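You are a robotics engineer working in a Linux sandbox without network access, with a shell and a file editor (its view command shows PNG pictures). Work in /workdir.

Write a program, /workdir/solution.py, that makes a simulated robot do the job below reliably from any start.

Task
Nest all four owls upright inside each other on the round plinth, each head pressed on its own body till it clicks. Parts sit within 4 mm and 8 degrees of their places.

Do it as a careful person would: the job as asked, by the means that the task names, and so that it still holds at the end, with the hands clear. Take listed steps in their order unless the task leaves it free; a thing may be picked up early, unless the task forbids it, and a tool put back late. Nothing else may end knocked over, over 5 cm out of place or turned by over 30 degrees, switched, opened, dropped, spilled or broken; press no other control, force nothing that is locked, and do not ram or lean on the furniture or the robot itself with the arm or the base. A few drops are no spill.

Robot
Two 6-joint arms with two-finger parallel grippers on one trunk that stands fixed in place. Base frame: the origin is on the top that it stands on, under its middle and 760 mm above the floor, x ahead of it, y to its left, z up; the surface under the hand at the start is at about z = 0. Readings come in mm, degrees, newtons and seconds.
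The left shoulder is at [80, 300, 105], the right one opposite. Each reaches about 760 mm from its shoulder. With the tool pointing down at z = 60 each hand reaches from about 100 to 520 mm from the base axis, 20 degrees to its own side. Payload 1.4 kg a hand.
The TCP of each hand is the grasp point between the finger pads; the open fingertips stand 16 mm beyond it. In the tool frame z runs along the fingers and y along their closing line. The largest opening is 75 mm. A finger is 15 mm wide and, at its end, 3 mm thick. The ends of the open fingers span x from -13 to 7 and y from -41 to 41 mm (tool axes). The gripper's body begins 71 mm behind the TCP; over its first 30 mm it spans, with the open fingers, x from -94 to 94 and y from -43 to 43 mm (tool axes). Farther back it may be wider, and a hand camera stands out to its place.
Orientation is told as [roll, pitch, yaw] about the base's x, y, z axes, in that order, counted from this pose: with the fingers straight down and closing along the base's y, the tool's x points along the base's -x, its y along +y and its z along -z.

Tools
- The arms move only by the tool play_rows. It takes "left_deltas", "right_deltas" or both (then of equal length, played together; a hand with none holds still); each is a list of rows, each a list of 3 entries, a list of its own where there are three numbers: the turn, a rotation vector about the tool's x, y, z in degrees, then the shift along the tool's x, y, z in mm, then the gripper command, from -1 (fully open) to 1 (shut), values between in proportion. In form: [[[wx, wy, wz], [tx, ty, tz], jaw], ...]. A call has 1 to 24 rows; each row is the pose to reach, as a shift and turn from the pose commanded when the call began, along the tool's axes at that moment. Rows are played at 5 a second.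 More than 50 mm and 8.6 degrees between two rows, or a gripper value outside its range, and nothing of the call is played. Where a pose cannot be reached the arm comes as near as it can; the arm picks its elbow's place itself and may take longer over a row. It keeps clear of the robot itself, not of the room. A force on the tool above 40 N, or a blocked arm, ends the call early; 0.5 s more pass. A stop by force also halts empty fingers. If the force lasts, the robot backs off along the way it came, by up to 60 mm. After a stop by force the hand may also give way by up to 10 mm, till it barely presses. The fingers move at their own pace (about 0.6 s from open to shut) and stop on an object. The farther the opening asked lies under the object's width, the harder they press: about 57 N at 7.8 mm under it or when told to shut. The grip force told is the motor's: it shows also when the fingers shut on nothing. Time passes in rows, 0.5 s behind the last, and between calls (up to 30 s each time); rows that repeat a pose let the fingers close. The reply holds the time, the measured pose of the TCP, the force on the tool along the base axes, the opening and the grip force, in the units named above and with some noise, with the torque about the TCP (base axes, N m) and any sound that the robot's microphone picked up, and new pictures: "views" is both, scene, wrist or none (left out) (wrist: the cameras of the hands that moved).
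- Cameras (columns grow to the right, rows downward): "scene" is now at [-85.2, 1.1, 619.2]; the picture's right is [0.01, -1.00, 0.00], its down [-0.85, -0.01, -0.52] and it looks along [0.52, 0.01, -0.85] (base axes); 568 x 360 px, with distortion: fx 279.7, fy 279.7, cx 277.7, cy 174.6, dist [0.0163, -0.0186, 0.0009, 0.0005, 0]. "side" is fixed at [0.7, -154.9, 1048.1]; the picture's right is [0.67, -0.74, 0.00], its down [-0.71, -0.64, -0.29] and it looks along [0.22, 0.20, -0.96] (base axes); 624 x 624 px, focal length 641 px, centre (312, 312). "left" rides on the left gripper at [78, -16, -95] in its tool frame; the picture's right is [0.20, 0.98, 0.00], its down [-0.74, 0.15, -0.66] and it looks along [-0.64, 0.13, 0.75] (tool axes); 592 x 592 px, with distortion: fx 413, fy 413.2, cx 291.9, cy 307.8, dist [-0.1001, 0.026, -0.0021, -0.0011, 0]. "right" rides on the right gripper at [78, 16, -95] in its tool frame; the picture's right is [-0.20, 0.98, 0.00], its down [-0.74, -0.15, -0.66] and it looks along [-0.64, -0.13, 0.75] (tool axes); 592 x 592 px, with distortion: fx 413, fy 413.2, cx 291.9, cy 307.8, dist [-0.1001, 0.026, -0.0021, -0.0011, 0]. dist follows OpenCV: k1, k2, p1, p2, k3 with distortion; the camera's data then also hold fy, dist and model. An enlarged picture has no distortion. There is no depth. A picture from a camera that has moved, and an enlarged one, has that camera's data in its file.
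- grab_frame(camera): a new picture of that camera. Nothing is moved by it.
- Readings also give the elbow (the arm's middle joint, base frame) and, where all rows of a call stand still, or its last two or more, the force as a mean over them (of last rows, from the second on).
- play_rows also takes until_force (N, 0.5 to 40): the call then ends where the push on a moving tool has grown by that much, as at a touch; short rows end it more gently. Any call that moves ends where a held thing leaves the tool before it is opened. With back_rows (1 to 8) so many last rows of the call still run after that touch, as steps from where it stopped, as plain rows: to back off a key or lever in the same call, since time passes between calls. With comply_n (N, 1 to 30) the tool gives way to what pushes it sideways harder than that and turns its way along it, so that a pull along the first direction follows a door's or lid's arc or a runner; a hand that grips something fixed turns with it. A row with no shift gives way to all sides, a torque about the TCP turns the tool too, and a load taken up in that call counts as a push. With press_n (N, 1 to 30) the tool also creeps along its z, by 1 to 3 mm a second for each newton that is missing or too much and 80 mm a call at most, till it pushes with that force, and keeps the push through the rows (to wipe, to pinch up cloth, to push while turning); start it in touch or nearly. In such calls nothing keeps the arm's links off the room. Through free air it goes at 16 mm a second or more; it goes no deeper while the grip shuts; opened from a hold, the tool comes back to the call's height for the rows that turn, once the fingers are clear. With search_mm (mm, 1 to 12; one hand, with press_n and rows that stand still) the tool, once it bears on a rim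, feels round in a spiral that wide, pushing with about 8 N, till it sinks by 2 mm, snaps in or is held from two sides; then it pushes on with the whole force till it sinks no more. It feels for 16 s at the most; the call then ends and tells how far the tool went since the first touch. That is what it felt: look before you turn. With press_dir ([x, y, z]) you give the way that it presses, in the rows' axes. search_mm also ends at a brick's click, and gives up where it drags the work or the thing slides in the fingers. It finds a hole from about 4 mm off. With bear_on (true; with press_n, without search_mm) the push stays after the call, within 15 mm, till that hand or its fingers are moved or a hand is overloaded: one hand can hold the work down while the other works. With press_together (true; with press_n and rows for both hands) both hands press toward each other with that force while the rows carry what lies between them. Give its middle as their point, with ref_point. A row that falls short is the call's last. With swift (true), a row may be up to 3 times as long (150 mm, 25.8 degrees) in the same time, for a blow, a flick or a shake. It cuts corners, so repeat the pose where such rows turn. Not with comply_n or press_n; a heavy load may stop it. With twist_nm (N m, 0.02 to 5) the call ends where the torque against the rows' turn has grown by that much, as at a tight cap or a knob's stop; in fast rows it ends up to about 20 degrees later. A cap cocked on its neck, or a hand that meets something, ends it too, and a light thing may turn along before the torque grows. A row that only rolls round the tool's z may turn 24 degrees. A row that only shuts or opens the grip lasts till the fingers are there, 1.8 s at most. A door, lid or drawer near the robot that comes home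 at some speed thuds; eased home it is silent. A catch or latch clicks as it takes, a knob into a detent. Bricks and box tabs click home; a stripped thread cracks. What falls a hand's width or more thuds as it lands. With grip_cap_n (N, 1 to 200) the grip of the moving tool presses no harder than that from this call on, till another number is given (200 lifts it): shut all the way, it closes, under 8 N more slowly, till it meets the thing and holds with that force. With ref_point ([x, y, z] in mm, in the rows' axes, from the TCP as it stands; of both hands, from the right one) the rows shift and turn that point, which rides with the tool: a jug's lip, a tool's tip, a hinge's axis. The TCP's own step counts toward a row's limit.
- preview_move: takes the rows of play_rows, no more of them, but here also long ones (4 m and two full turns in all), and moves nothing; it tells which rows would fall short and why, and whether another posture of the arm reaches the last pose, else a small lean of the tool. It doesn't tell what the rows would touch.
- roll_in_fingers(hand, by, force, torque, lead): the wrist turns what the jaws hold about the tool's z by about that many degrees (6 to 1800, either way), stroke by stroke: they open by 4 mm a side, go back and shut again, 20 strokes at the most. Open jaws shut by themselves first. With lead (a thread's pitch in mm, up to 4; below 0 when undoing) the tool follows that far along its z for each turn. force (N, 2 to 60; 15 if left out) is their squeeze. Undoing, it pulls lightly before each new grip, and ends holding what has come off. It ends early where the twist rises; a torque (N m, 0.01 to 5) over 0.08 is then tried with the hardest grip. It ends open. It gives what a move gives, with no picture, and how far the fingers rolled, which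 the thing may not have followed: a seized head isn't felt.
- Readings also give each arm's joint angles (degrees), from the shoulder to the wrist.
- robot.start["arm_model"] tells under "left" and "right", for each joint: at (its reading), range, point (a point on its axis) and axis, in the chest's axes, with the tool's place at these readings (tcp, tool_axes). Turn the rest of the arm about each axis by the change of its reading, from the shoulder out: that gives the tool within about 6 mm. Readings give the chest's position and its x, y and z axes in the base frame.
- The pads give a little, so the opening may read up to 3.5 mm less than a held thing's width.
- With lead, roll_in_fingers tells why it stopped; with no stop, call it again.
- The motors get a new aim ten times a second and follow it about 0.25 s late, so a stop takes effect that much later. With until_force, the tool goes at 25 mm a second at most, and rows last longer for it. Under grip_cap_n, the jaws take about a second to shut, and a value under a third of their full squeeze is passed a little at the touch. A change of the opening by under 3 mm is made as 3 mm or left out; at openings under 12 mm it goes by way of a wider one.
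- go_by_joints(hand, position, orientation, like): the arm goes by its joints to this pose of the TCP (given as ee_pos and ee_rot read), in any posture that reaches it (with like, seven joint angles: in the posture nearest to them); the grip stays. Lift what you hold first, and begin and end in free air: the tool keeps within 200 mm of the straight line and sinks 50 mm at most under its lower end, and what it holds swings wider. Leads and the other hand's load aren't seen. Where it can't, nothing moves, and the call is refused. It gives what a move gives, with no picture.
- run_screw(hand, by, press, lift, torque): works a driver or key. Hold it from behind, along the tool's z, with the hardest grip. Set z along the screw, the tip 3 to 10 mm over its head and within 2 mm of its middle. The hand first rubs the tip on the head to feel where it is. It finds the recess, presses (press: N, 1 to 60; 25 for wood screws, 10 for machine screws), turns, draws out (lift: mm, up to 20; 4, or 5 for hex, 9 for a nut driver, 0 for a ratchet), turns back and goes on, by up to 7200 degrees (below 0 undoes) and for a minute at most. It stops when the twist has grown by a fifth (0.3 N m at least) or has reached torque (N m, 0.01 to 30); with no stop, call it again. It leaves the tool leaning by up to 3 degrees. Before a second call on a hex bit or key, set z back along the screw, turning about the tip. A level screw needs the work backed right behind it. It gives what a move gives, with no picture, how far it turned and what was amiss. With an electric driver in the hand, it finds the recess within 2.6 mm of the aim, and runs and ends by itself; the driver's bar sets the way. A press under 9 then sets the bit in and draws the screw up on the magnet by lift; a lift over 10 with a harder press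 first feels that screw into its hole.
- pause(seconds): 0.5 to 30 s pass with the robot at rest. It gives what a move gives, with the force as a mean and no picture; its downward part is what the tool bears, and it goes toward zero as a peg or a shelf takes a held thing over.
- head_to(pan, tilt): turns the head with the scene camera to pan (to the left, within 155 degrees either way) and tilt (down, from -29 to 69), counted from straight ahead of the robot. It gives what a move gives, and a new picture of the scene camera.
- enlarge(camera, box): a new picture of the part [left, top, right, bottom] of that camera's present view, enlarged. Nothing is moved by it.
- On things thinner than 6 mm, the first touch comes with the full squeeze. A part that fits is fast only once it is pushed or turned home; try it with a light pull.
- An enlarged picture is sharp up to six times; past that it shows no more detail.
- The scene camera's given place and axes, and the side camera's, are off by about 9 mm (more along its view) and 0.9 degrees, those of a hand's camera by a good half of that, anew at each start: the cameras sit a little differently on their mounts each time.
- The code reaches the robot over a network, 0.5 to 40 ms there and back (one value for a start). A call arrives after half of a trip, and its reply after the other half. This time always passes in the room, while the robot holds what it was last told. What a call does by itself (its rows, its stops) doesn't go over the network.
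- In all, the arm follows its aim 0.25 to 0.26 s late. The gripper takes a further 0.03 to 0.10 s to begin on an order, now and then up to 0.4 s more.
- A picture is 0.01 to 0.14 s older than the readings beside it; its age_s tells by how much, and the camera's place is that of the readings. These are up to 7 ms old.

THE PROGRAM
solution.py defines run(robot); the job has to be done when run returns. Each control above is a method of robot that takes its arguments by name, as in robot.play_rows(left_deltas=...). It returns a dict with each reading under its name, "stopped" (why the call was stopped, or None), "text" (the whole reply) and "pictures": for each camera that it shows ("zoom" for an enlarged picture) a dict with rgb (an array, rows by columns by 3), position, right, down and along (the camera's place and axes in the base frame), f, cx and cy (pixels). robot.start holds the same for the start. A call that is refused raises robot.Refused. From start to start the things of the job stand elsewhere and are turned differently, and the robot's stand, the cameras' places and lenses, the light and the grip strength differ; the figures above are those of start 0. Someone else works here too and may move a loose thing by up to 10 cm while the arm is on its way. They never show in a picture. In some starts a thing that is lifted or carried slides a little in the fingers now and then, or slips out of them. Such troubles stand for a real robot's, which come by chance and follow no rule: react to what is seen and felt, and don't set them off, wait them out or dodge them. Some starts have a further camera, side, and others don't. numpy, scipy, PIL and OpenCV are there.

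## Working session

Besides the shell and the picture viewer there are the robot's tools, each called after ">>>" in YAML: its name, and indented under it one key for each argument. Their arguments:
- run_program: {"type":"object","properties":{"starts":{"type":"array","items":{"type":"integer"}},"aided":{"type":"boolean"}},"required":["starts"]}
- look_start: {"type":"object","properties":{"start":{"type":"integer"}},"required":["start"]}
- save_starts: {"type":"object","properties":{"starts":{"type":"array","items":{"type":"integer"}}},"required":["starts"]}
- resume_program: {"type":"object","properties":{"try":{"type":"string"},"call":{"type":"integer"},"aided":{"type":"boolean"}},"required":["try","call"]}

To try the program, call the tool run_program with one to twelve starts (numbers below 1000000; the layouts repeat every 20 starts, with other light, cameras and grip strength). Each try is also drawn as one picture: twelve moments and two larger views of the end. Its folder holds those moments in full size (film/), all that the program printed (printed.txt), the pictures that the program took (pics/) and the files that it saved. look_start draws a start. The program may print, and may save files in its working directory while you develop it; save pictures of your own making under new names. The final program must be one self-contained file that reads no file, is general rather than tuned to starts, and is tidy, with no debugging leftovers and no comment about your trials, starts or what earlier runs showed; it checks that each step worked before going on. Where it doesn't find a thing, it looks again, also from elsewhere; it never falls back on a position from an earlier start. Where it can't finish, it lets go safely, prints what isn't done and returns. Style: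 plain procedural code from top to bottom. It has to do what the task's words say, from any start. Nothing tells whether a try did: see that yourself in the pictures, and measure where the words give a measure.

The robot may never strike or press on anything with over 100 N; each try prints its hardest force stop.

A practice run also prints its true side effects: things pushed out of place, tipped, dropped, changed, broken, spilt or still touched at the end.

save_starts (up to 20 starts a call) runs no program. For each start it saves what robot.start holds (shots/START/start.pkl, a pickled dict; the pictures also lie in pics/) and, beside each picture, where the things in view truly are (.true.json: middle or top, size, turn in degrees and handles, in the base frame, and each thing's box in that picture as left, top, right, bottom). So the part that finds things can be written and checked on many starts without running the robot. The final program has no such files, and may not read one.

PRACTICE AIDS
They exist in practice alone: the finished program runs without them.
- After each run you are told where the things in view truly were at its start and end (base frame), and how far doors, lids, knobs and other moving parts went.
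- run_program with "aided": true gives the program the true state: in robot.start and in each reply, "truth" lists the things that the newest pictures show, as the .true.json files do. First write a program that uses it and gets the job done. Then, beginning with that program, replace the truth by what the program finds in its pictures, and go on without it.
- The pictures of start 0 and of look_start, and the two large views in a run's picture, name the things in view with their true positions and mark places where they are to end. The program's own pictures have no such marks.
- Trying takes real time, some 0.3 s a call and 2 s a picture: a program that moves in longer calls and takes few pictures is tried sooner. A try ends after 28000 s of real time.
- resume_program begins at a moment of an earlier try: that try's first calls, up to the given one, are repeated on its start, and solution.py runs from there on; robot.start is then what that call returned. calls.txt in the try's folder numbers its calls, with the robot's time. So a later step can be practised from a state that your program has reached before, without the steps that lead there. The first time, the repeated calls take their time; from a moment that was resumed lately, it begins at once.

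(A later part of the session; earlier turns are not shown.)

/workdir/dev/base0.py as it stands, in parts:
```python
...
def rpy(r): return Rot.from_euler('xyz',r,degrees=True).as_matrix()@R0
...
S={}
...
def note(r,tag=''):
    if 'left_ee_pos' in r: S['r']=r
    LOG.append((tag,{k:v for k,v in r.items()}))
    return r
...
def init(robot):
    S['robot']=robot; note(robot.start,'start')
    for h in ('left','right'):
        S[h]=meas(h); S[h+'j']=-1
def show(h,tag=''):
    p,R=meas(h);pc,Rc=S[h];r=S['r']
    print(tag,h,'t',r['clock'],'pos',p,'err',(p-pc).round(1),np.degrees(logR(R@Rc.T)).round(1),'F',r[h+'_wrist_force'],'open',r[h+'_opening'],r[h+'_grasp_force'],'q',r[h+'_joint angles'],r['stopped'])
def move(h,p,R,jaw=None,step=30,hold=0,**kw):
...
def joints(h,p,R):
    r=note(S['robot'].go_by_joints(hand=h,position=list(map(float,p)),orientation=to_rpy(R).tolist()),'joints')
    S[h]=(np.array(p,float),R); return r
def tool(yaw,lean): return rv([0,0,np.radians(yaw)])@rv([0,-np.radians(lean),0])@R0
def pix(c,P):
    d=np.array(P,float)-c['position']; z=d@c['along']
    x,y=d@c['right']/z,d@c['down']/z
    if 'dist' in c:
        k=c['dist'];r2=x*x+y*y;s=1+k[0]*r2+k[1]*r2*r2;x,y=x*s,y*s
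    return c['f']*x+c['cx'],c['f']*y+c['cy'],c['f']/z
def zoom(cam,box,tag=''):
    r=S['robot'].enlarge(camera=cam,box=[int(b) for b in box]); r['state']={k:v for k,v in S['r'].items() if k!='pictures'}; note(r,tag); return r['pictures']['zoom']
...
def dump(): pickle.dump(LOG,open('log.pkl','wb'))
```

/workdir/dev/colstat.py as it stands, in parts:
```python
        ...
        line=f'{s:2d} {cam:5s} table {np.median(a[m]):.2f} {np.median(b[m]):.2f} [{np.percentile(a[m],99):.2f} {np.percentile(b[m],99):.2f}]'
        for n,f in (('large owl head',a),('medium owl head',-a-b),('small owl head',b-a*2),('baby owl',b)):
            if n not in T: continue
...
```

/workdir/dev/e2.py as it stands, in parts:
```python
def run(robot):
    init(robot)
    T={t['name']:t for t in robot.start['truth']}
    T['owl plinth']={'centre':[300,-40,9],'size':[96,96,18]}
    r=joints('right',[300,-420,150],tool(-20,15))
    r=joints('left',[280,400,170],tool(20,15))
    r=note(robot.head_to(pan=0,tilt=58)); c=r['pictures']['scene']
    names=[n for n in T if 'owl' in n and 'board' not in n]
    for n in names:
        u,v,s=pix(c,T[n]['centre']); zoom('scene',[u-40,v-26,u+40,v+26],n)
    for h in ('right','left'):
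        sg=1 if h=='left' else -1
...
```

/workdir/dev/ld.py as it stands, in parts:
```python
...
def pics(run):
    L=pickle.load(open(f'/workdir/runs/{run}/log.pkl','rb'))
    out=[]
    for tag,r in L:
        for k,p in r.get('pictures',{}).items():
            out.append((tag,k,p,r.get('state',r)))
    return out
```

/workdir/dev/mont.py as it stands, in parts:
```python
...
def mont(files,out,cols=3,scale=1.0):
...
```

View /tmp/a.png

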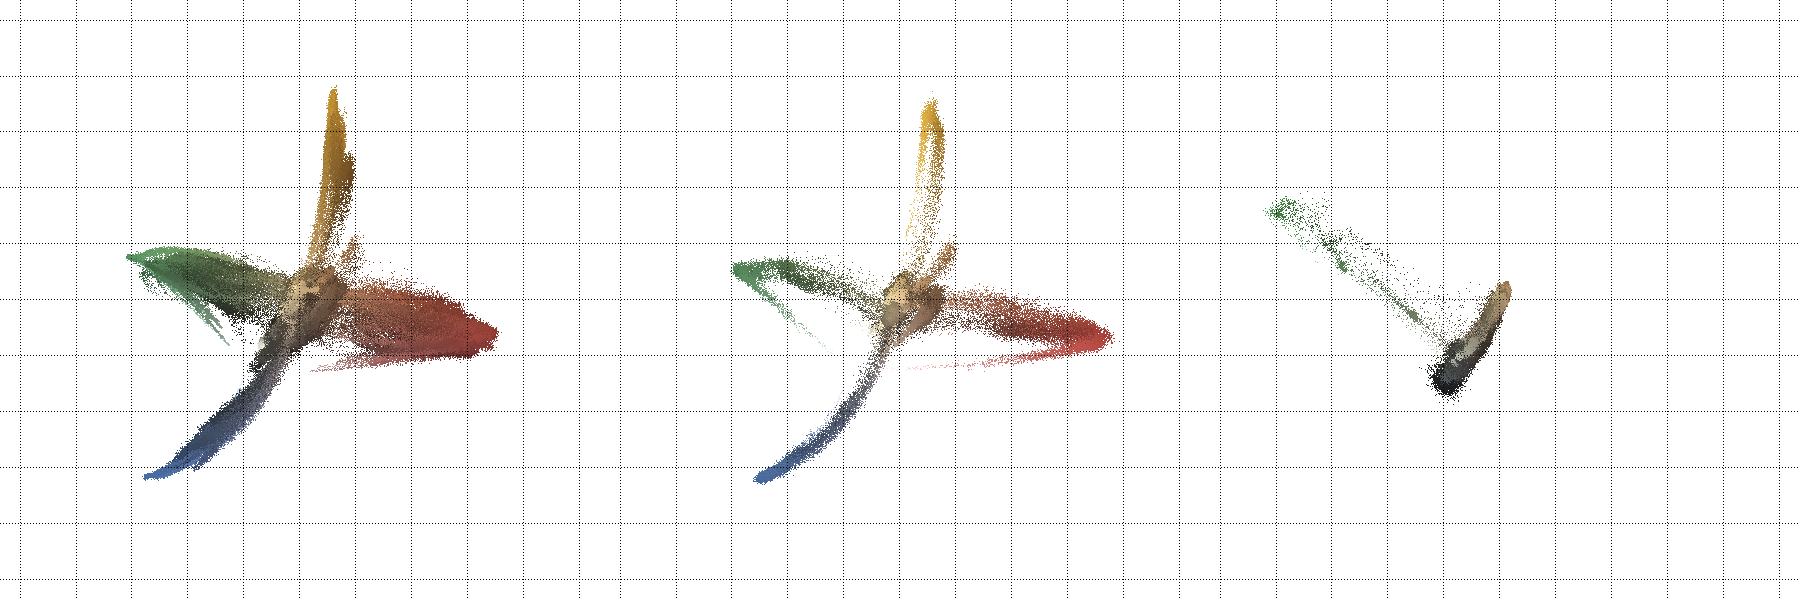

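```bash
cd /workdir/dev; cat > v0.py <<'E'
import cv2
import numpy as np
from scipy.ndimage import uniform_filter1d
from scipy.spatial.transform import Rotation

UP = np.array([0.0, 0.0, 1.0])
TURN = np.linspace(0, 2 * np.pi, 96, endpoint=False)
COS, SIN = np.cos(TURN), np.sin(TURN)
PAINT = {'red': (1.0, -0.3, 0.17, 0.36), 'blue': (-0.6, -0.8, 0.33, 0.5),
         'green': (-1.0, 0.55, 0.1, 0.28), 'yellow': (-0.5, 1.0, 0.13, 0.33),
         'brown': (1.0, -0.62, 0.04, 0.1)}

def unit(v):
    return np.asarray(v, float) / max(np.linalg.norm(v), 1e-12)
def turn(vector):
    return Rotation.from_rotvec(vector).as_matrix()
def angle(a, b):
    return np.degrees(np.arctan2(np.linalg.norm(np.cross(a, b)), np.dot(a, b)))
def across(axis):
    a = unit(np.cross(axis, [1.0, 0, 0] if abs(axis[0]) < 0.8 else [0, 1.0, 0]))
    return a, np.cross(axis, a)

def make_view(picture, table=None):
    rgb = np.ascontiguousarray(picture['rgb'])
    focal = np.array([picture['f'], picture.get('fy', picture['f'])], float)
    middle = np.array([picture['cx'], picture['cy']], float) - 0.5
    if picture.get('dist') is not None:
        matrix = np.array([[focal[0], 0, middle[0]], [0, focal[1], middle[1]], [0, 0, 1]])
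        rgb = cv2.undistort(rgb, matrix, np.array(picture['dist'], float))
    logs = np.log(cv2.GaussianBlur(rgb.astype(np.float32), (0, 0), 0.8) + 6)
    a, b = logs[..., 0] - logs[..., 1], logs[..., 1] - logs[..., 2]
    if table is None:
        wood = (a > 0.02) & (a < 0.3) & (b > 0.16) & (b < 0.45) & (logs[..., 1] > 4.3)
        table = (np.median(a[wood]), np.median(b[wood])) if wood.sum() > 2000 else (0.17, 0.28)
    axes = np.array([picture['right'], picture['down'], picture['along']], float)
    u, _, v = np.linalg.svd(axes)
    return dict(rgb=rgb, image=np.dstack([logs[..., 1], a - table[0], b - table[1]]).astype(np.float32), table=table,
                focal=focal, middle=middle, position=np.array(picture['position'], float), axes=u @ v)

def paint_share(image, colour):
    ka, kb, low, high = PAINT[colour]
    share = np.clip((ka * image[..., 1] + kb * image[..., 2] - low) / (high - low), 0, 1)
    if colour == 'yellow':
        share = share * np.clip((image[..., 1] + 0.2) / 0.1, 0, 1)
    if colour == 'brown':
        share = share * np.clip((0.36 - image[..., 1] + 0.3 * image[..., 2]) / 0.1, 0, 1)
    return share

def project(view, points):
    local = (points - view['position']) @ view['axes'].T
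    return local[..., :2] / np.maximum(local[..., 2:], 1.0) * view['focal'] + view['middle']

def ray(view, pixel):
    return unit(np.append((np.asarray(pixel) - view['middle']) / view['focal'], 1.0) @ view['axes'])

def edges(view, part, centre, axis, count=120):
    """points, pixel normals, kind (0 paint, 1 mouth), profile index (float)"""
    a, b = across(axis)
    spokes = np.outer(COS, a) + np.outer(SIN, b)
    profile = part['profile']
    foot = centre - axis * part['height'] / 2
    cloud = (foot + profile[:, 1, None, None] * axis + profile[:, 0, None, None] * spokes).reshape(-1, 3)
    flat = project(view, cloud)
    order = cv2.convexHull(flat.astype(np.float32), returnPoints=False)[:, 0]
    order = np.append(order, order[0])
    steps = np.diff(flat[order], axis=0)
    length = np.linalg.norm(steps, axis=1) + 1e-9
    run = np.append(0, np.cumsum(length))
    at = (np.arange(count) + 0.5) / count * run[-1]
    k = np.searchsorted(run, at) - 1
    share = ((at - run[k]) / length[k])[:, None]
    points = cloud[order[k]] * (1 - share) + cloud[order[k + 1]] * share
    normals = np.stack([steps[k, 1], -steps[k, 0]], 1) / length[k, None]
    normals *= np.sign(np.sum(normals * (flat[order[k]] - flat[order].mean(0)), 1))[:, None]
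    index = np.stack([order[k] // len(TURN), order[k + 1] // len(TURN), share[:, 0]], 1)
    kinds = np.zeros(count, int)
    if 'open' not in part:
        return points, normals, kinds, index
    end = len(profile) - 1 if part['open'] > 0 else 0
    rim = foot + profile[end, 1] * axis
    if (view['position'] - rim) @ axis * part['open'] < 0:
        return points, normals, kinds, index
    keep = (index[:, 0] != end) | (index[:, 1] != end)
    found = [(points[keep], normals[keep], kinds[keep], index[keep])]
    for kind, radius, middle in ((0, profile[end, 0], rim), (1, part['mouth'], centre + axis * part['open'] * part['height'] / 2)):
        ring = middle + radius * spokes
        seen = project(view, ring)
        along = np.roll(seen, -1, 0) - np.roll(seen, 1, 0)
        out = np.stack([along[:, 1], -along[:, 0]], 1) / (np.linalg.norm(along, axis=1)[:, None] + 1e-9)
        out *= np.sign(np.sum(out * (seen - seen.mean(0)), 1))[:, None]
        sight = view['position'] - ring
        sight /= np.linalg.norm(sight, axis=1)[:, None]
        keep = np.sum(sight * spokes, 1) > 0.08 if kind == 0 else sight @ axis * part['open'] > 0.15
        found.append((ring[keep], out[keep] * (1 if kind else -1), np.full(keep.sum(), kind), np.tile([end if kind == 0 else -1] * 2 + [0], (keep.sum(), 1))))
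    return tuple(np.concatenate(x) for x in zip(*found))

def find_edges(view, part, points, normals, kinds, reach, scale):
    """offset in px of the edge along each normal, and its strength"""
    pixels = project(view, points)
    pace = max(1.0, reach * scale / 20)
    band = int(np.clip(round(1.5 * scale / pace), 2, 8))
    half = int(np.ceil(reach * scale / pace)) + band + 2
    t = np.arange(-half, half + 1) * pace
    side = np.stack([-normals[:, 1], normals[:, 0]], 1)
    lines = 0
    for shift in (-1.5, 0, 1.5):
        grid = (pixels[:, None] + t[None, :, None] * normals[:, None] + shift * side[:, None]).astype(np.float32)
        lines = lines + cv2.remap(view['image'], grid[..., 0], grid[..., 1], cv2.INTER_LINEAR, borderMode=cv2.BORDER_REPLICATE) / 3
    slope = np.gradient(lines, axis=1)
    sharp = np.sqrt(slope[..., 0] ** 2 + 4 * slope[..., 1] ** 2 + 4 * slope[..., 2] ** 2)
    paint = paint_share(lines, part['colour'])
    total = np.cumsum(paint, 1)
    inner = (np.roll(total, 1, 1) - np.roll(total, band + 1, 1)) / band
    outer = (np.roll(total, -band - 1, 1) - np.roll(total, -1, 1)) / band
    mouth = (kinds == 1)[:, None]
    sharp = np.where(mouth, np.maximum(slope[..., 0], 0), sharp)
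    score = sharp * np.where(mouth, 1 - np.maximum(inner, outer), np.clip(inner - outer, 0, 1))
    score[(sharp < np.roll(sharp, 1, 1)) | (sharp < np.roll(sharp, -1, 1))] = 0
    score[:, :band + 2] = score[:, -band - 2:] = 0
    best = np.argmax(score / (1 + (t / (reach * scale)) ** 2), 1)
    row = np.arange(len(best))
    before, peak, after = (sharp[row, np.clip(best + d, 0, 2 * half)] for d in (-1, 0, 1))
    offset = t[best] + pace * np.clip(0.5 * (before - after) / np.minimum(before - 2 * peak + after, -1e-9), -0.5, 0.5)
    height, width = view['image'].shape[:2]
    inside = (pixels > 4).all(1) & (pixels < [width - 5, height - 5]).all(1)
    return offset, np.clip((score[row, best] - 0.01) / 0.03, 0, 1) * inside

def pixel_gradient(view, points, normals):
    local = (points - view['position']) @ view['axes'].T
    g = normals * view['focal']
    return (np.column_stack([g, -np.sum(g * local[:, :2], 1) / local[:, 2]]) / local[:, 2:]) @ view['axes']

def fit(view, part, centre, axis, reaches=(8, 8, 5, 5, 3, 3, 2, 2, 1.2, 1.2, 1, 1)):
    centre, axis = np.array(centre, float), unit(axis)
    for reach in reaches:
        scale = view['focal'][0] / max((centre - view['position']) @ view['axes'][2], 30)
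        points, normals, kinds, _ = edges(view, part, centre, axis)
        offset, strength = find_edges(view, part, points, normals, kinds, reach, scale)
        g = pixel_gradient(view, points, normals) / scale
        a, b = across(axis)
        spin = np.cross(points - centre, g)
        jac = np.column_stack([g, spin @ a / 25, spin @ b / 25])
        miss = offset / scale
        step = np.zeros(5)
        for width in (reach, reach / 2, reach / 4, reach / 4):
            weight = strength / (1 + ((miss - jac @ step) / max(width / 2, 0.4 / scale)) ** 2) ** 2
            step = np.linalg.solve(jac.T @ (jac * weight[:, None]) + np.eye(5) * 0.003 * reach ** 2, jac.T @ (weight * miss))
        centre = centre + step[:3]
        axis = turn((step[3] * a + step[4] * b) / 25) @ axis
    left = (miss - jac @ step)
    good = strength * (np.abs(left) < max(0.3, 0.9 / scale))
    return centre, axis, good.mean(), np.sqrt(np.sum(good * left ** 2) / max(good.sum(), 1))

def draw(view, part, centre, axis, img=None, reach=1.5):
    img = view['rgb'].copy() if img is None else img
    points, normals, kinds, _ = edges(view, part, centre, axis)
    scale = view['focal'][0] / ((centre - view['position']) @ view['axes'][2])
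    offset, strength = find_edges(view, part, points, normals, kinds, reach, scale)
    for p, n, o, s in zip(project(view, points), normals, offset, strength):
        cv2.circle(img, tuple(np.round(p * 16).astype(int).tolist()), 18, (0, 255, 255) if s > 0.3 and abs(o) < max(0.9, 0.3 * scale) else (255, 0, 255), -1, cv2.LINE_AA, 4)
    return img

def body(colour, R, H, foot, knee):
    t = np.linspace(0, 1, 6)
    prof = [(R - foot * (1 - x) ** 2, knee * x) for x in t] + [(R, H - 4)]
    return dict(colour=colour, height=H, profile=np.array(prof), open=1, mouth=R - 4)
def head(colour, R, H, dome):
    t = np.radians([0, 12, 24, 36, 48, 60, 72, 82, 89])
    prof = [(R, 0)] + [(R * np.cos(x), H - dome + dome * np.sin(x)) for x in t]
    return dict(colour=colour, height=H, profile=np.array(prof), open=-1, mouth=R - 2.3)
PARTS = {'large owl body': body('red', 29, 48, 8, 16), 'medium owl body': body('blue', 23.5, 40, 8, 20), 'small owl body': body('green', 18, 32, 7, 18),
         'large owl head': head('red', 29, 54, 26), 'medium owl head': head('blue', 23.5, 44, 21), 'small owl head': head('green', 18, 34, 16),
         'baby owl': dict(colour='yellow', height=44, profile=np.array([(7.5, 0), (9.5, 3), (11, 7), (12, 11), (12.5, 16)] + [(12.5 * np.cos(x), 33 + 11 * np.sin(x)) for x in np.radians([0, 15, 30, 45, 60, 75, 89])])),
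         'owl plinth': dict(colour='brown', height=18, profile=np.array([(48, 0), (48, 8), (45, 11), (34, 18)]))}
E
cat > t1.py <<'E'
from v0 import *; from ld import *; from mont import mont
import pickle
P=pics('004_start5')
T={t['name']:t for t in P[0][3]['truth']};T['owl plinth']={'centre':[300,-40,9]}
ims=[];D=[]
for i,(t,k,p,s) in enumerate(P):
    if k!='zoom' or t=='fingers': continue
    v=make_view(p);part=PARTS[t]
    c=np.array(T[t]['centre'],float)
    m=(paint_share(v['image'],part['colour'])>0.5).astype(np.uint8)
    n,lab,st,ce=cv2.connectedComponentsWithStats(cv2.morphologyEx(m,cv2.MORPH_CLOSE,np.ones((5,5))))
    j=1+np.argmax(st[1:,4]/(50+np.linalg.norm(ce[1:]-project(v,c),axis=1)))
    c0=v['position']+ray(v,ce[j])*np.linalg.norm(c-v['position'])+UP*(6 if 'body' in t else 0)
    c1,a,q,rms=fit(v,part,c0,UP)
    print(i,t,(c1-c).round(1),a.round(3),round(angle(a,UP),1),round(q,2),round(rms,3))
    if p['rgb'].shape[0]>400: ims.append(draw(v,part,c1,a))
    D.append((t,p,c1,a))
pickle.dump(D,open('/tmp/D.pkl','wb'))
mont(ims,'/tmp/a.png',5,0.62)
E
time python3 t1.py
```

```text
5 large owl body [  5.3 -15.3 -11.2] [-0.016  0.009  1.   ] 1.1 0.67 0.112
6 medium owl body [-11.5   4.3  -1.1] [-0.359  0.046  0.932] 21.2 0.09 0.158
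7 small owl body [  5.4 -13.4  -9.3] [0.005 0.005 1.   ] 0.4 0.71 0.17
8 baby owl [  9.7 -19.6 -22.9] [ 0.046 -0.043  0.998] 3.6 0.88 0.144
9 large owl head [ 13.6  -7.2 -18.4] [0.006 0.037 0.999] 2.2 0.89 0.061
10 medium owl head [ 11.3  -9.9 -16.6] [-0.016  0.007  1.   ] 1.0 0.96 0.11
11 small owl head [ 15.9  -6.3 -24.4] [0.028 0.036 0.999] 2.6 0.9 0.103
12 owl plinth [  8.  -11.8 -12.2] [-0.008  0.006  1.   ] 0.6 0.99 0.093
19 large owl body [-24.4   8.9  -5. ] [ 0.024 -0.136  0.99 ] 7.9 0.13 0.131
21 large owl body [ -0.8  -1.  -15.9] [0.079 0.034 0.996] 5.0 0.81 0.12
23 medium owl body [-9.6 -8.5 13.7] [-0.456 -0.105  0.884] 27.9 0.19 0.149
25 medium owl body [  3.   -9.8 -12.5] [0.059 0.065 0.996] 5.0 0.66 0.08
27 small owl body [-1.5 -5.2  8.2] [-0.768 -0.012  0.641] 50.2 0.16 0.156
29 small owl body [  1.3  -4.6 -12.1] [0.066 0.046 0.997] 4.6 0.68 0.089
31 baby owl [-4. -2.  1.] [ 0.131 -0.019  0.991] 7.6 0.91 0.113
33 baby owl [  1.5  -8.4 -13.7] [0.254 0.015 0.967] 14.7 0.75 0.099
35 owl plinth [ 3.2 -9.8  0.8] [0.057 0.041 0.998] 4.0 0.74 0.084
37 owl plinth [  5.5  -9.  -12.6] [0.038 0.062 0.997] 4.2 0.89 0.096
44 large owl head [-3.4 -1.8  1.1] [ 0.052 -0.008  0.999] 3.0 0.76 0.097
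46 large owl head [-3.  -1.4 -0.6] [ 0.039 -0.01   0.999] 2.3 0.98 0.066
48 medium owl head [-2.8 -1.   4.8] [ 0.031 -0.006  1.   ] 1.8 0.54 0.055
50 medium owl head [-1.3 -1.1  2.2] [ 0.013 -0.008  1.   ] 0.8 0.68 0.049
52 small owl head [-1.8  0.5  4.6] [ 0.033 -0.004  0.999] 1.9 0.95 0.05
54 small owl head [-1.8 -0.8  2.2] [ 0.014 -0.009  1.   ] 1.0 0.89 0.081
56 owl plinth [-4.2 -2.   3.9] [0.018 0.006 1.   ] 1.1 0.72 0.068
58 owl plinth [-2.7 -3.8  2.2] [ 0.007 -0.004  1.   ] 0.5 0.76 0.08
real	0m4.208s
user	0m3.897s
sys	0m0.329s
```

View /tmp/a.png

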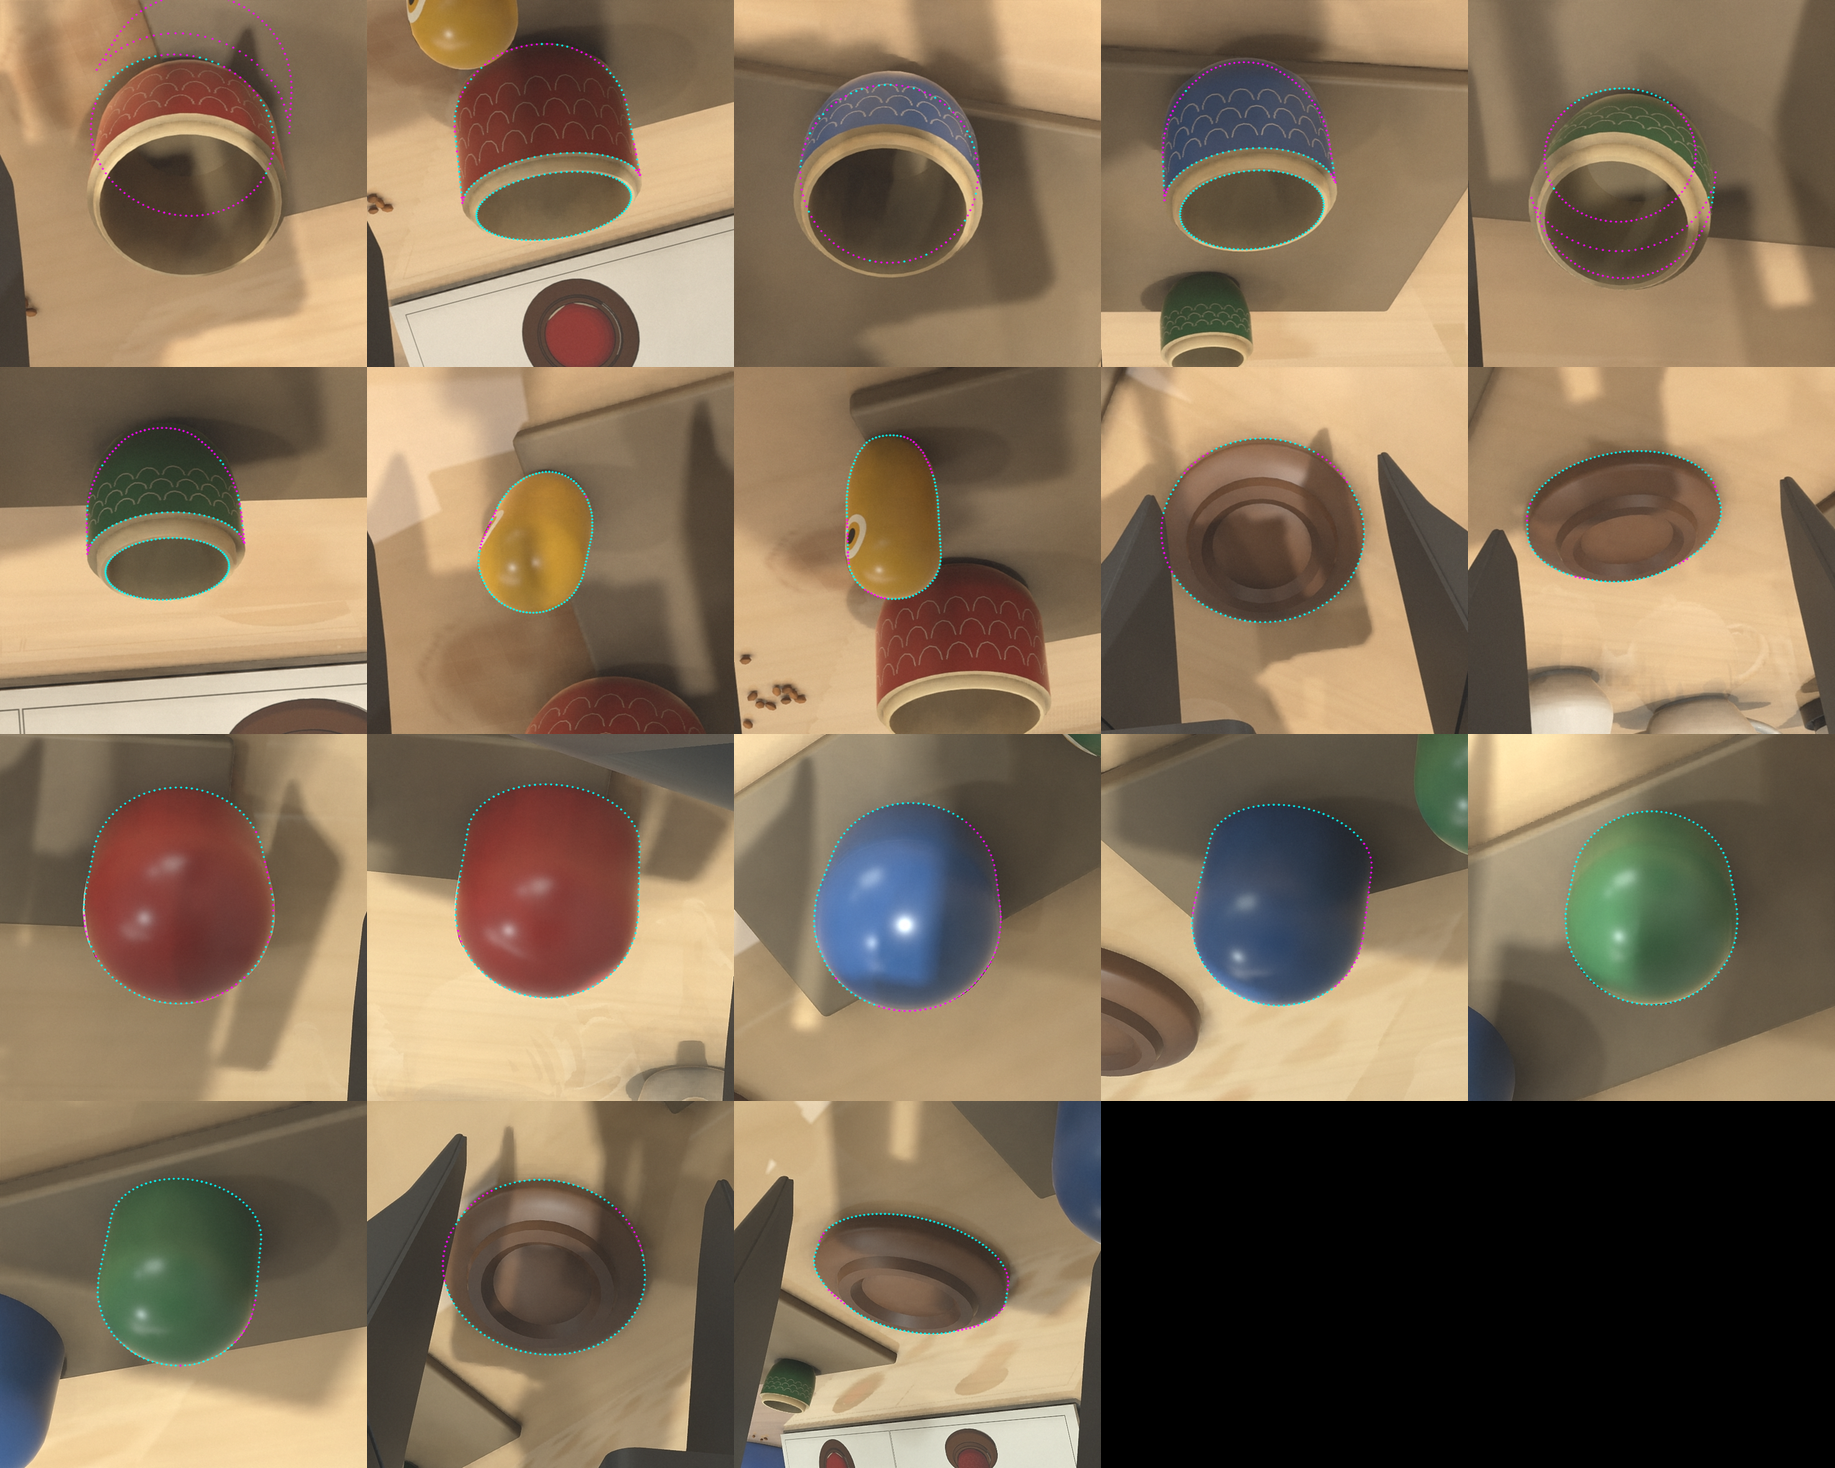

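```bash
cd /workdir/dev; cat > t2.py <<'E'
from v0 import *; from kin import rpy; from mont import mont
import pickle
for h in ('left','right'):
  ims=[]
  for s in range(20):
    d=pickle.load(open(f'../shots/{s}/start.pkl','rb'))
    p=d['pictures'][h]; R=rpy(d[h+'_ee_rot']); t=np.array(d[h+'_ee_pos'])
    v=make_view(p)
    if s<6: print(s,h,(R.T@(p['position']-t)).round(1),(R.T@p['along']).round(3),(R.T@p['right']).round(3),p['f'],p['cx'],p['cy'],p['dist'],p['rgb'].shape,d[h+'_opening'])
    im=v['rgb'].copy()
    for y in (-37.5,37.5):
        q=project(v,t+R@np.array([0,y,16])); cv2.drawMarker(im,(int(q[0]),int(q[1])),(0,255,255),cv2.MARKER_CROSS,10)
    if s<10: ims.append(im[170:330,100:490])
  mont(ims,f'/tmp/{h}.png',4)
mont(['/tmp/left.png','/tmp/right.png'],'/tmp/a.png',1)
E
python3 t2.py
```

```text
0 left [ 77.3 -15.5 -95.2] [-0.644  0.133  0.754] [ 0.202  0.979 -0.   ] 413.0 291.9 307.8 [-0.1001  0.026  -0.0021 -0.0011  0.    ] (592, 592, 3) 75.2
1 left [ 77.6 -15.5 -95.2] [-0.643  0.131  0.754] [0.201 0.98  0.001] 413.0 291.9 307.8 [-0.1001  0.026  -0.0021 -0.0011  0.    ] (592, 592, 3) 75.1
2 left [ 77.5 -15.4 -95.1] [-0.644  0.134  0.754] [0.205 0.979 0.001] 413.0 291.9 307.8 [-0.1001  0.026  -0.0021 -0.0011  0.    ] (592, 592, 3) 75.1
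3 left [ 77.4 -15.8 -94.8] [-0.644  0.135  0.753] [ 0.203  0.979 -0.002] 413.0 291.9 307.8 [-0.1001  0.026  -0.0021 -0.0011  0.    ] (592, 592, 3) 75.0
4 left [ 77.4 -15.4 -94.8] [-0.644  0.134  0.754] [0.203 0.979 0.   ] 413.0 291.9 307.8 [-0.1001  0.026  -0.0021 -0.0011  0.    ] (592, 592, 3) 74.9
5 left [ 77.4 -15.8 -94.8] [-0.643  0.133  0.755] [0.203 0.979 0.   ] 413.0 291.9 307.8 [-0.1001  0.026  -0.0021 -0.0011  0.    ] (592, 592, 3) 74.9
0 right [ 78.2  16.  -95.3] [-0.644 -0.134  0.754] [-0.205  0.979 -0.   ] 413.0 291.9 307.8 [-0.1001  0.026  -0.0021 -0.0011  0.    ] (592, 592, 3) 75.2
1 right [ 78.7  16.1 -95. ] [-0.642 -0.136  0.755] [-0.205  0.979  0.002] 413.0 291.9 307.8 [-0.1001  0.026  -0.0021 -0.0011  0.    ] (592, 592, 3) 75.1
2 right [ 78.4  16.2 -95.1] [-0.643 -0.132  0.754] [-0.202  0.979 -0.   ] 413.0 291.9 307.8 [-0.1001  0.026  -0.0021 -0.0011  0.    ] (592, 592, 3) 75.1
3 right [ 78.   16.2 -95.2] [-0.643 -0.132  0.755] [-0.204  0.979 -0.002] 413.0 291.9 307.8 [-0.1001  0.026  -0.0021 -0.0011  0.    ] (592, 592, 3) 75.0
4 right [ 78.3  16.  -95.4] [-0.643 -0.132  0.754] [-0.203  0.979 -0.001] 413.0 291.9 307.8 [-0.1001  0.026  -0.0021 -0.0011  0.    ] (592, 592, 3) 74.9
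5 right [ 78.5  15.9 -95. ] [-0.642 -0.133  0.755] [-0.203  0.979  0.   ] 413.0 291.9 307.8 [-0.1001  0.026  -0.0021 -0.0011  0.    ] (592, 592, 3) 74.9
```

View /tmp/a.png

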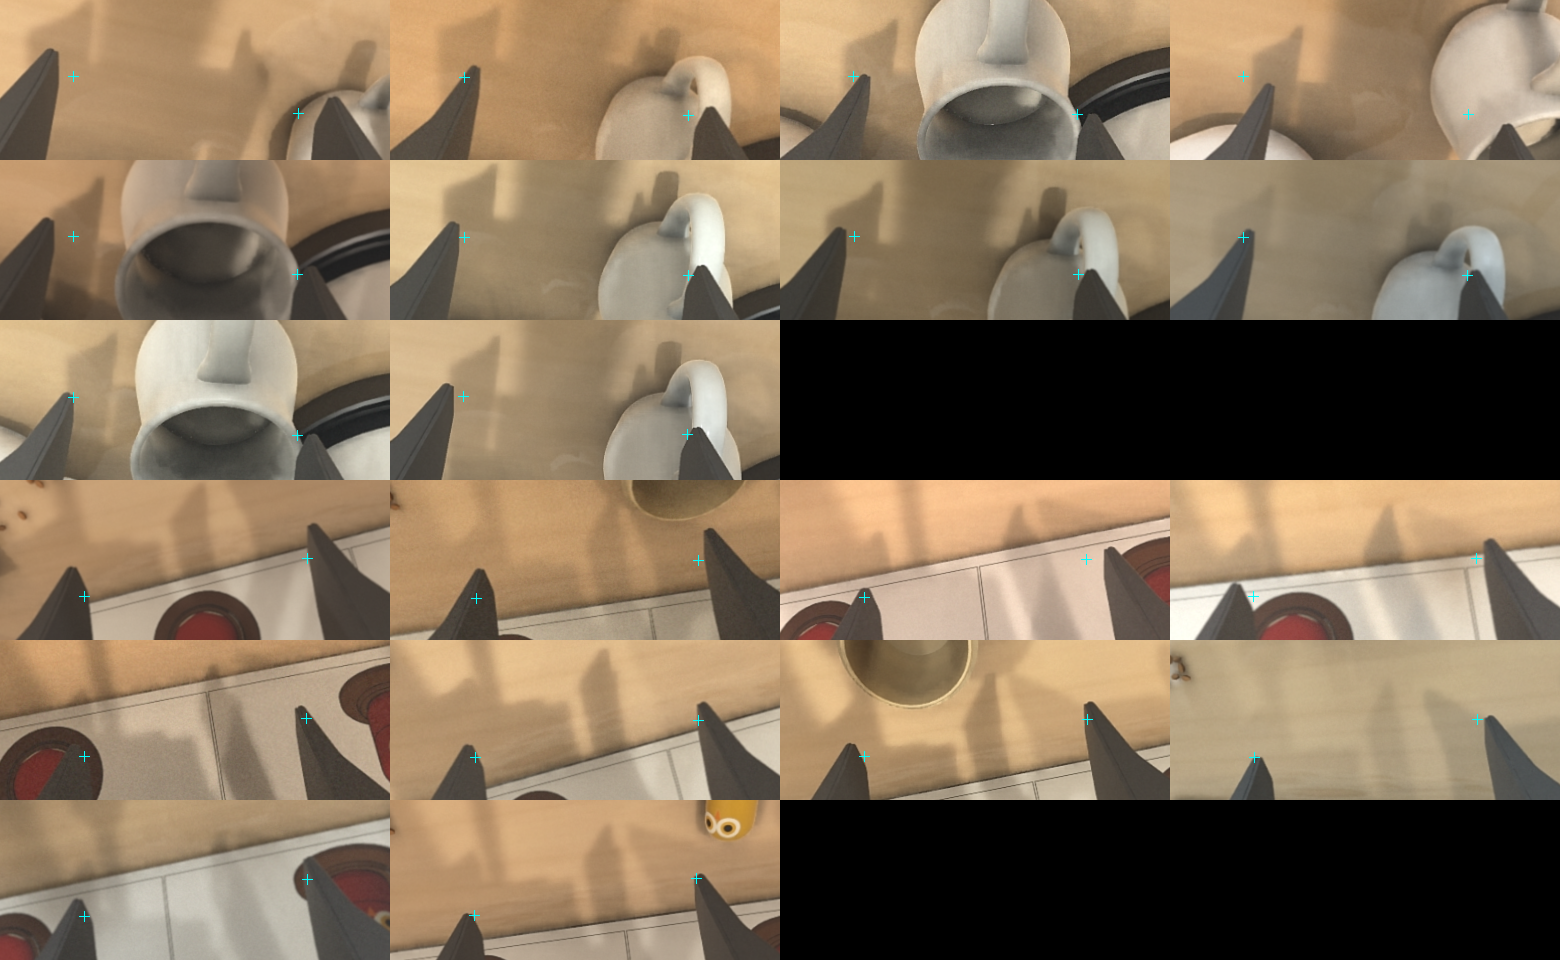

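```bash
cd /workdir/dev; cat > ik0.py <<'E'
SIDE = {'left': 1.0, 'right': -1.0}
def joint_angles(hand, position, axes):
    side = SIDE[hand]
    mirror = np.array([1.0, -side, 1.0])
    x, z = axes[:, 0] * mirror, axes[:, 2] * mirror
    wrist = position * mirror - 44.0 * x - 166.3 * z - [60.0, -300.0, 105.0]
    q1 = np.arctan2(wrist[1], wrist[0])
    out, normal = np.array([np.cos(q1), np.sin(q1), 0]), np.array([-np.sin(q1), np.cos(q1), 0])
    link = unit(z - (z @ normal) * normal)
    r, h = (wrist - 74.0 * link) @ out - 20.0, (wrist - 74.0 * link)[2]
    bend = np.arccos(np.clip((r * r + h * h - 264.0 ** 2 - 252.2 ** 2) / (2 * 264.0 * 252.2), -1, 1))
    q2 = np.arctan2(r, h) - np.arctan2(252.2 * np.sin(bend), 264.0 + 252.2 * np.cos(bend))
    q3 = bend + np.radians(13.76)
    pitch = np.pi - np.arctan2(link @ out, -link[2])
    back = np.cross(normal, link)
    q6 = np.arctan2(x @ np.cross(z, back), x @ back)
    return np.degrees([q1, q2, q3, pitch - q2 - q3, np.pi / 2 - np.arcsin(z @ normal), q6])
E
cat > t3.py <<'E'
from v0 import *; from kin import *
exec(open('ik0.py').read())
d=pickle.load(open('../shots/0/start.pkl','rb'))
for h in ('left','right'):
  for q in ([10,20,0,90,50,70,30],[50,-20,0,120,10,120,-100],[-20,40,0,60,-30,90,110]):
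    p,R=fk(d['arm_model'][h],q); print(h,q,joint_angles(h,p,R).round(1))
c=np.array([-84,0,620.])
for P in ([170,-40,260],[200,-20,280]):
  P=np.array(P,float);los=unit(P-c)
  z=unit(np.array([0.,1,0])-los[1]*los)
  for nm,x in (('x->cam',-los),('y',np.cross(los,z)),('-y',-np.cross(los,z)),('-x',los)):
    R=np.column_stack([x,np.cross(z,x),z]); print(P,nm,joint_angles('right',P,R).round())
E
python3 t3.py
```

```text
left [10, 20, 0, 90, 50, 70, 30] [10. 20. 90. 50. 70. 30.]
left [50, -20, 0, 120, 10, 120, -100] [  50.  -20.  120.   10.  120. -100.]
left [-20, 40, 0, 60, -30, 90, 110] [-20.   40.1  59.9 -30.   90.  110. ]
right [10, 20, 0, 90, 50, 70, 30] [10. 20. 90. 50. 70. 30.]
right [50, -20, 0, 120, 10, 120, -100] [  50.  -20.  120.   10.  120. -100.]
right [-20, 40, 0, 60, -30, 90, 110] [-20.  40.  60. -30.  90. 110.]
[170. -40. 260.] x->cam [ 36. -45. 159. -18.  39. 139.]
[170. -40. 260.] y [  55.  -61.  160.   -4.   58. -128.]
[170. -40. 260.] -y [ 35. -43. 145.  -5.  38.  49.]
[170. -40. 260.] -x [ 52. -55. 145.   4.  55. -38.]
[200. -20. 280.] x->cam [ 34. -31. 152. -28.  36. 137.]
[200. -20. 280.] y [  48.  -47.  156.  -17.   50. -132.]
[200. -20. 280.] -y [ 34. -33. 138. -12.  36.  47.]
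[200. -20. 280.] -x [ 47. -45. 142.  -4.  49. -42.]
```

```bash
cd /workdir/dev; cat > e3.py <<'E'
def run(robot):
    init(robot)
    PL=np.array([300,-40,9.])
    joints('right',[300,-250,170],tool(10,15))
    joints('left',[300,250,170],tool(-10,15))
    for h,sg in (('right',-1),('left',1)):
        joints(h,[190,120*sg,140],tool(-50*sg,5))
        for j in (-1,-0.2,1):
            move(h,*S[h],jaw=j,hold=3); show(h); zoom(h,[120,120,472,472],'fingers')
        move(h,*S[h],jaw=-1,hold=1)
        if h=='left': joints('left',[300,250,170],tool(-10,15))
        else: joints('right',[300,-250,170],tool(10,15))
    r=note(robot.head_to(pan=0,tilt=52)); c=r['pictures']['scene']
    P=np.array([200,-20,280.]);los=unit(P-c['position'])
    z=unit(np.array([0.,1,0])-los[1]*los)
    for x in (los,-np.cross(los,z)):
        R=np.column_stack([x,np.cross(z,x),z])
        joints('right',P,R); show('right')
        u,v,s=pix(c,P-60*z); zoom('scene',[u-120,v-85,u+120,v+85],'side')
        u,v,s=pix(c,P-10*z); zoom('scene',[u-50,v-35,u+50,v+35],'side')
    R=tool(45,15); p0=PL+[0,0,95]
    joints('right',p0+[0,0,40],R)
    move('right',p0,R); show('right')
    def look(tag):
        show('right',tag); zoom('right',[140,0,440,300],'step')
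    look('0')
    for k in range(2):
        note(robot.pause(seconds=1)); show('right','pause')
    for d in ([1,0,0],[2,0,0],[3,0,0],[5,0,0],[8,0,0],[7,0,0],[6,0,0],[4,0,0],[2,0,0],[0,0,0],[0,2,0],[0,4,0],[0,6,0],[0,4,0],[0,2,0],[0,0,0],[0,0,-3],[0,0,-6],[0,0,-9],[0,0,-6],[0,0,-3],[0,0,0]):
        move('right',p0+d,R); look(str(d))
    for amp in (4,8):
      for d in ([10,0,0],[0,10,0],[0,0,10],[0,0,0]):
        move('right',p0+d,R); show('right','plain')
        pc,Rc=S['right']
        rows=[[[0,0,0],(Rc.T@np.array([1,0.2,0.6])*amp*f).tolist(),-1] for f in (1,-0.75,0.55,-0.4,0.25,-0.15,0)]
        note(robot.play_rows(right_deltas=rows)); show('right','dither')
    for d in ([10,0,0],[0,10,0],[0,0,10],[0,0,0],[1,0,0],[1,1,0]):
        joints('right',p0+d,R); look('joints'+str(d))
    dump()
E
(cat base0.py; echo "def unit(v): return np.asarray(v,float)/np.linalg.norm(v)"; cat e3.py) > ../solution.py
```

```text
(no output)
```

>>> run_program:
  starts: [5]
  aided: true

```text
start 5: the program ran to its end; ended at 72 s after 104 calls; force stops 0; side effects: none; picture: runs/005_start5/film.png
truly, at the start (base frame, mm): large owl body middle [329.0, -316.0, 32.0], turned 113.0 degrees; medium owl body middle [238.0, -216.0, 28.0], turned 85.0 degrees; small owl body middle [356.0, -213.0, 24.0], turned -113.0 degrees; baby owl middle [249.0, -312.0, 30.0], turned -23.0 degrees; large owl head middle [250.0, 267.0, 35.0], turned 38.0 degrees; medium owl head middle [249.0, 100.0, 30.0], turned 76.0 degrees; small owl head middle [227.0, 173.0, 25.0], turned 47.0 degrees; milk jug middle [445.0, 355.0, 50.0], turned -170.0 degrees; owl body board middle [303.0, -222.0, 4.0], turned -90.0 degrees; leaflet middle [594.0, -251.0, 133.0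], turned -85.0 degrees; teapot lid middle [599.0, 233.0, 129.0], turned 110.0 degrees; teapot middle [600.0, 230.0, 59.0], turned 110.0 degrees; owl head board middle [239.0, 167.0, 4.0], turned -91.0 degrees; kettle middle [507.0, 503.0, 114.0], turned 165.0 degrees; kettle base middle [537.0, 495.0, 12.0], turned 165.0 degrees; poetry book middle [350.0, -560.0, 33.0], turned 85.0 degrees
truly, at the end (base frame, mm): large owl body middle [329.0, -316.0, 32.0], turned 113.0 degrees; medium owl body middle [238.0, -216.0, 28.0], turned 85.0 degrees; small owl body middle [356.0, -213.0, 24.0], turned -113.0 degrees; baby owl middle [249.0, -312.0, 30.0], turned -23.0 degrees; large owl head middle [250.0, 267.0, 35.0], turned 38.0 degrees; medium owl head middle [249.0, 100.0, 30.0], turned 76.0 degrees; small owl head middle [227.0, 173.0, 25.0], turned 47.0 degrees; owl plinth middle [300.0, -40.0, 9.0], turned -90.0 degrees; owl head board middle [239.0, 167.0, 4.0], turned -91.0 degrees; owl body board middle [303.0, -222.0, 4.0], turned -90.0 degrees; milk jug middle [445.0, 355.0, 50.0], turned -170.0 degrees; sugar bowl lid middle [530.0, 30.0, 76.0], turned 90.0 degrees; sugar bowl middle [530.0, 30.0, 33.0], turned 90.0 degrees; teapot lid middle [599.0, 233.0, 129.0], turned 110.0 degrees; water jug middle [290.0, 570.0, 105.0], turned 110.0 degrees; teapot middle [600.0, 230.0, 59.0], turned 110.0 degrees
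ight t 56.1 pos [299.7 -39.8 103.9] err [-0.3  0.2 -0.1] [-0.   0.1  0. ] F [-0.7, -0.6, -0.6] open 74.9 0.0 q [47.3, 13.8, 0.0, 93.2, 58.2, 90.5, 2.3] None
plain right t 56.9 pos [308.  -39.5 103.2] err [-2.   0.5 -0.8] [-0.1  0.  -0.1] F [-2.2, -1.5, -1.1] open 74.9 0.1 q [46.5, 15.0, 0.0, 91.8, 58.3, 90.5, 1.5] None
dither right t 58.8 pos [310.8 -42.  103.4] err [ 0.8 -2.  -0.6] [-0.4  0.1 -0.2] F [-0.8, -0.2, -1.5] open 74.9 0.0 q [45.9, 15.4, 0.0, 91.2, 58.9, 90.5, 1.0] None
plain right t 59.5 pos [300.7 -32.8 103.6] err [ 0.7 -2.8 -0.4] [-0.2  0.4  0.1] F [-1.2, -0.9, -0.5] open 74.9 0.0 q [47.9, 15.3, 0.0, 91.3, 58.8, 90.6, 2.7] None
dither right t 61.5 pos [298.8 -30.3 101.3] err [-1.2 -0.3 -2.7] [-0.1  0.3  0.1] F [-0.5, 0.9, -0.2] open 74.9 0.0 q [48.4, 15.4, 0.0, 91.7, 58.2, 90.7, 3.2] None
plain right t 62.2 pos [299.4 -39.5 106.1] err [-0.6  0.5 -7.9] [-0.7  0.7 -0.1] F [-0.9, 0.3, -1.3] open 74.9 0.2 q [47.4, 14.5, 0.0, 91.7, 59.8, 90.6, 2.4] None
dither right t 64.2 pos [299.3 -42.1 111.3] err [-0.7 -2.1 -2.7] [-0.5  0.4  0.1] F [-0.2, -0.1, 0.5] open 74.9 0.0 q [47.2, 13.7, 0.0, 91.6, 60.3, 90.6, 2.1] None
plain right t 64.9 pos [301.  -40.  107.5] err [1.  0.  3.5] [ 0.  -0.1  0.1] F [0.1, -0.4, 0.4] open 74.9 0.1 q [47.2, 13.7, 0.0, 92.5, 58.8, 90.6, 2.1] None
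dither right t 66.8 pos [299.1 -40.9 101.8] err [-0.9 -0.9 -2.2] [-0.5  0.4 -0. ] F [0.0, 0.3, -0.6] open 74.9 0.1 q [47.3, 14.0, 0.0, 93.3, 58.3, 90.6, 2.2] None
joints[10, 0, 0] right t 67.6 pos [308.4 -40.7 105. ] err [-1.6 -0.7  1. ] [-0.1 -0.2 -0.2] F [-1.5, -1.6, -1.1] open 74.9 0.0 q [46.3, 14.7, 0.0, 91.8, 58.4, 90.6, 1.4] None
joints[0, 10, 0] right t 68.4 pos [299.6 -31.2 104.6] err [-0.4 -1.2  0.6] [ 0.1 -0.   0.1] F [-0.5, -1.9, -1.0] open 74.9 0.1 q [48.3, 14.9, 0.0, 91.6, 58.4, 90.7, 3.0] None
joints[0, 0, 10] right t 69.2 pos [297.7 -39.4 106.6] err [-2.3  0.6 -7.4] [-0.8  0.8 -0. ] F [-0.8, 0.6, -1.1] open 74.9 0.0 q [47.6, 14.5, 0.0, 91.5, 60.2, 90.6, 2.5] None
joints[0, 0, 0] right t 70.0 pos [299.7 -38.6 101.9] err [-0.3  1.4 -2.1] [-0.5  0.5 -0.1] F [1.6, 2.2, 1.5] open 74.9 0.1 q [47.5, 14.5, 0.0, 92.6, 58.6, 90.6, 2.5] None
joints[1, 0, 0] right t 70.8 pos [299.7 -38.5 101.9] err [-1.3  1.5 -2.1] [-0.5  0.5 -0.1] F [1.3, 1.5, 0.5] open 74.9 0.0 q [47.5, 14.5, 0.0, 92.6, 58.6, 90.7, 2.5] None
joints[1, 1, 0] right t 71.5 pos [299.6 -38.4 101.9] err [-1.4  0.6 -2.1] [-0.5  0.5 -0.1] F [0.6, 1.0, 0.2] open 74.9 0.1 q [47.5, 14.5, 0.0, 92.6, 58.6, 90.7, 2.5] None
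```

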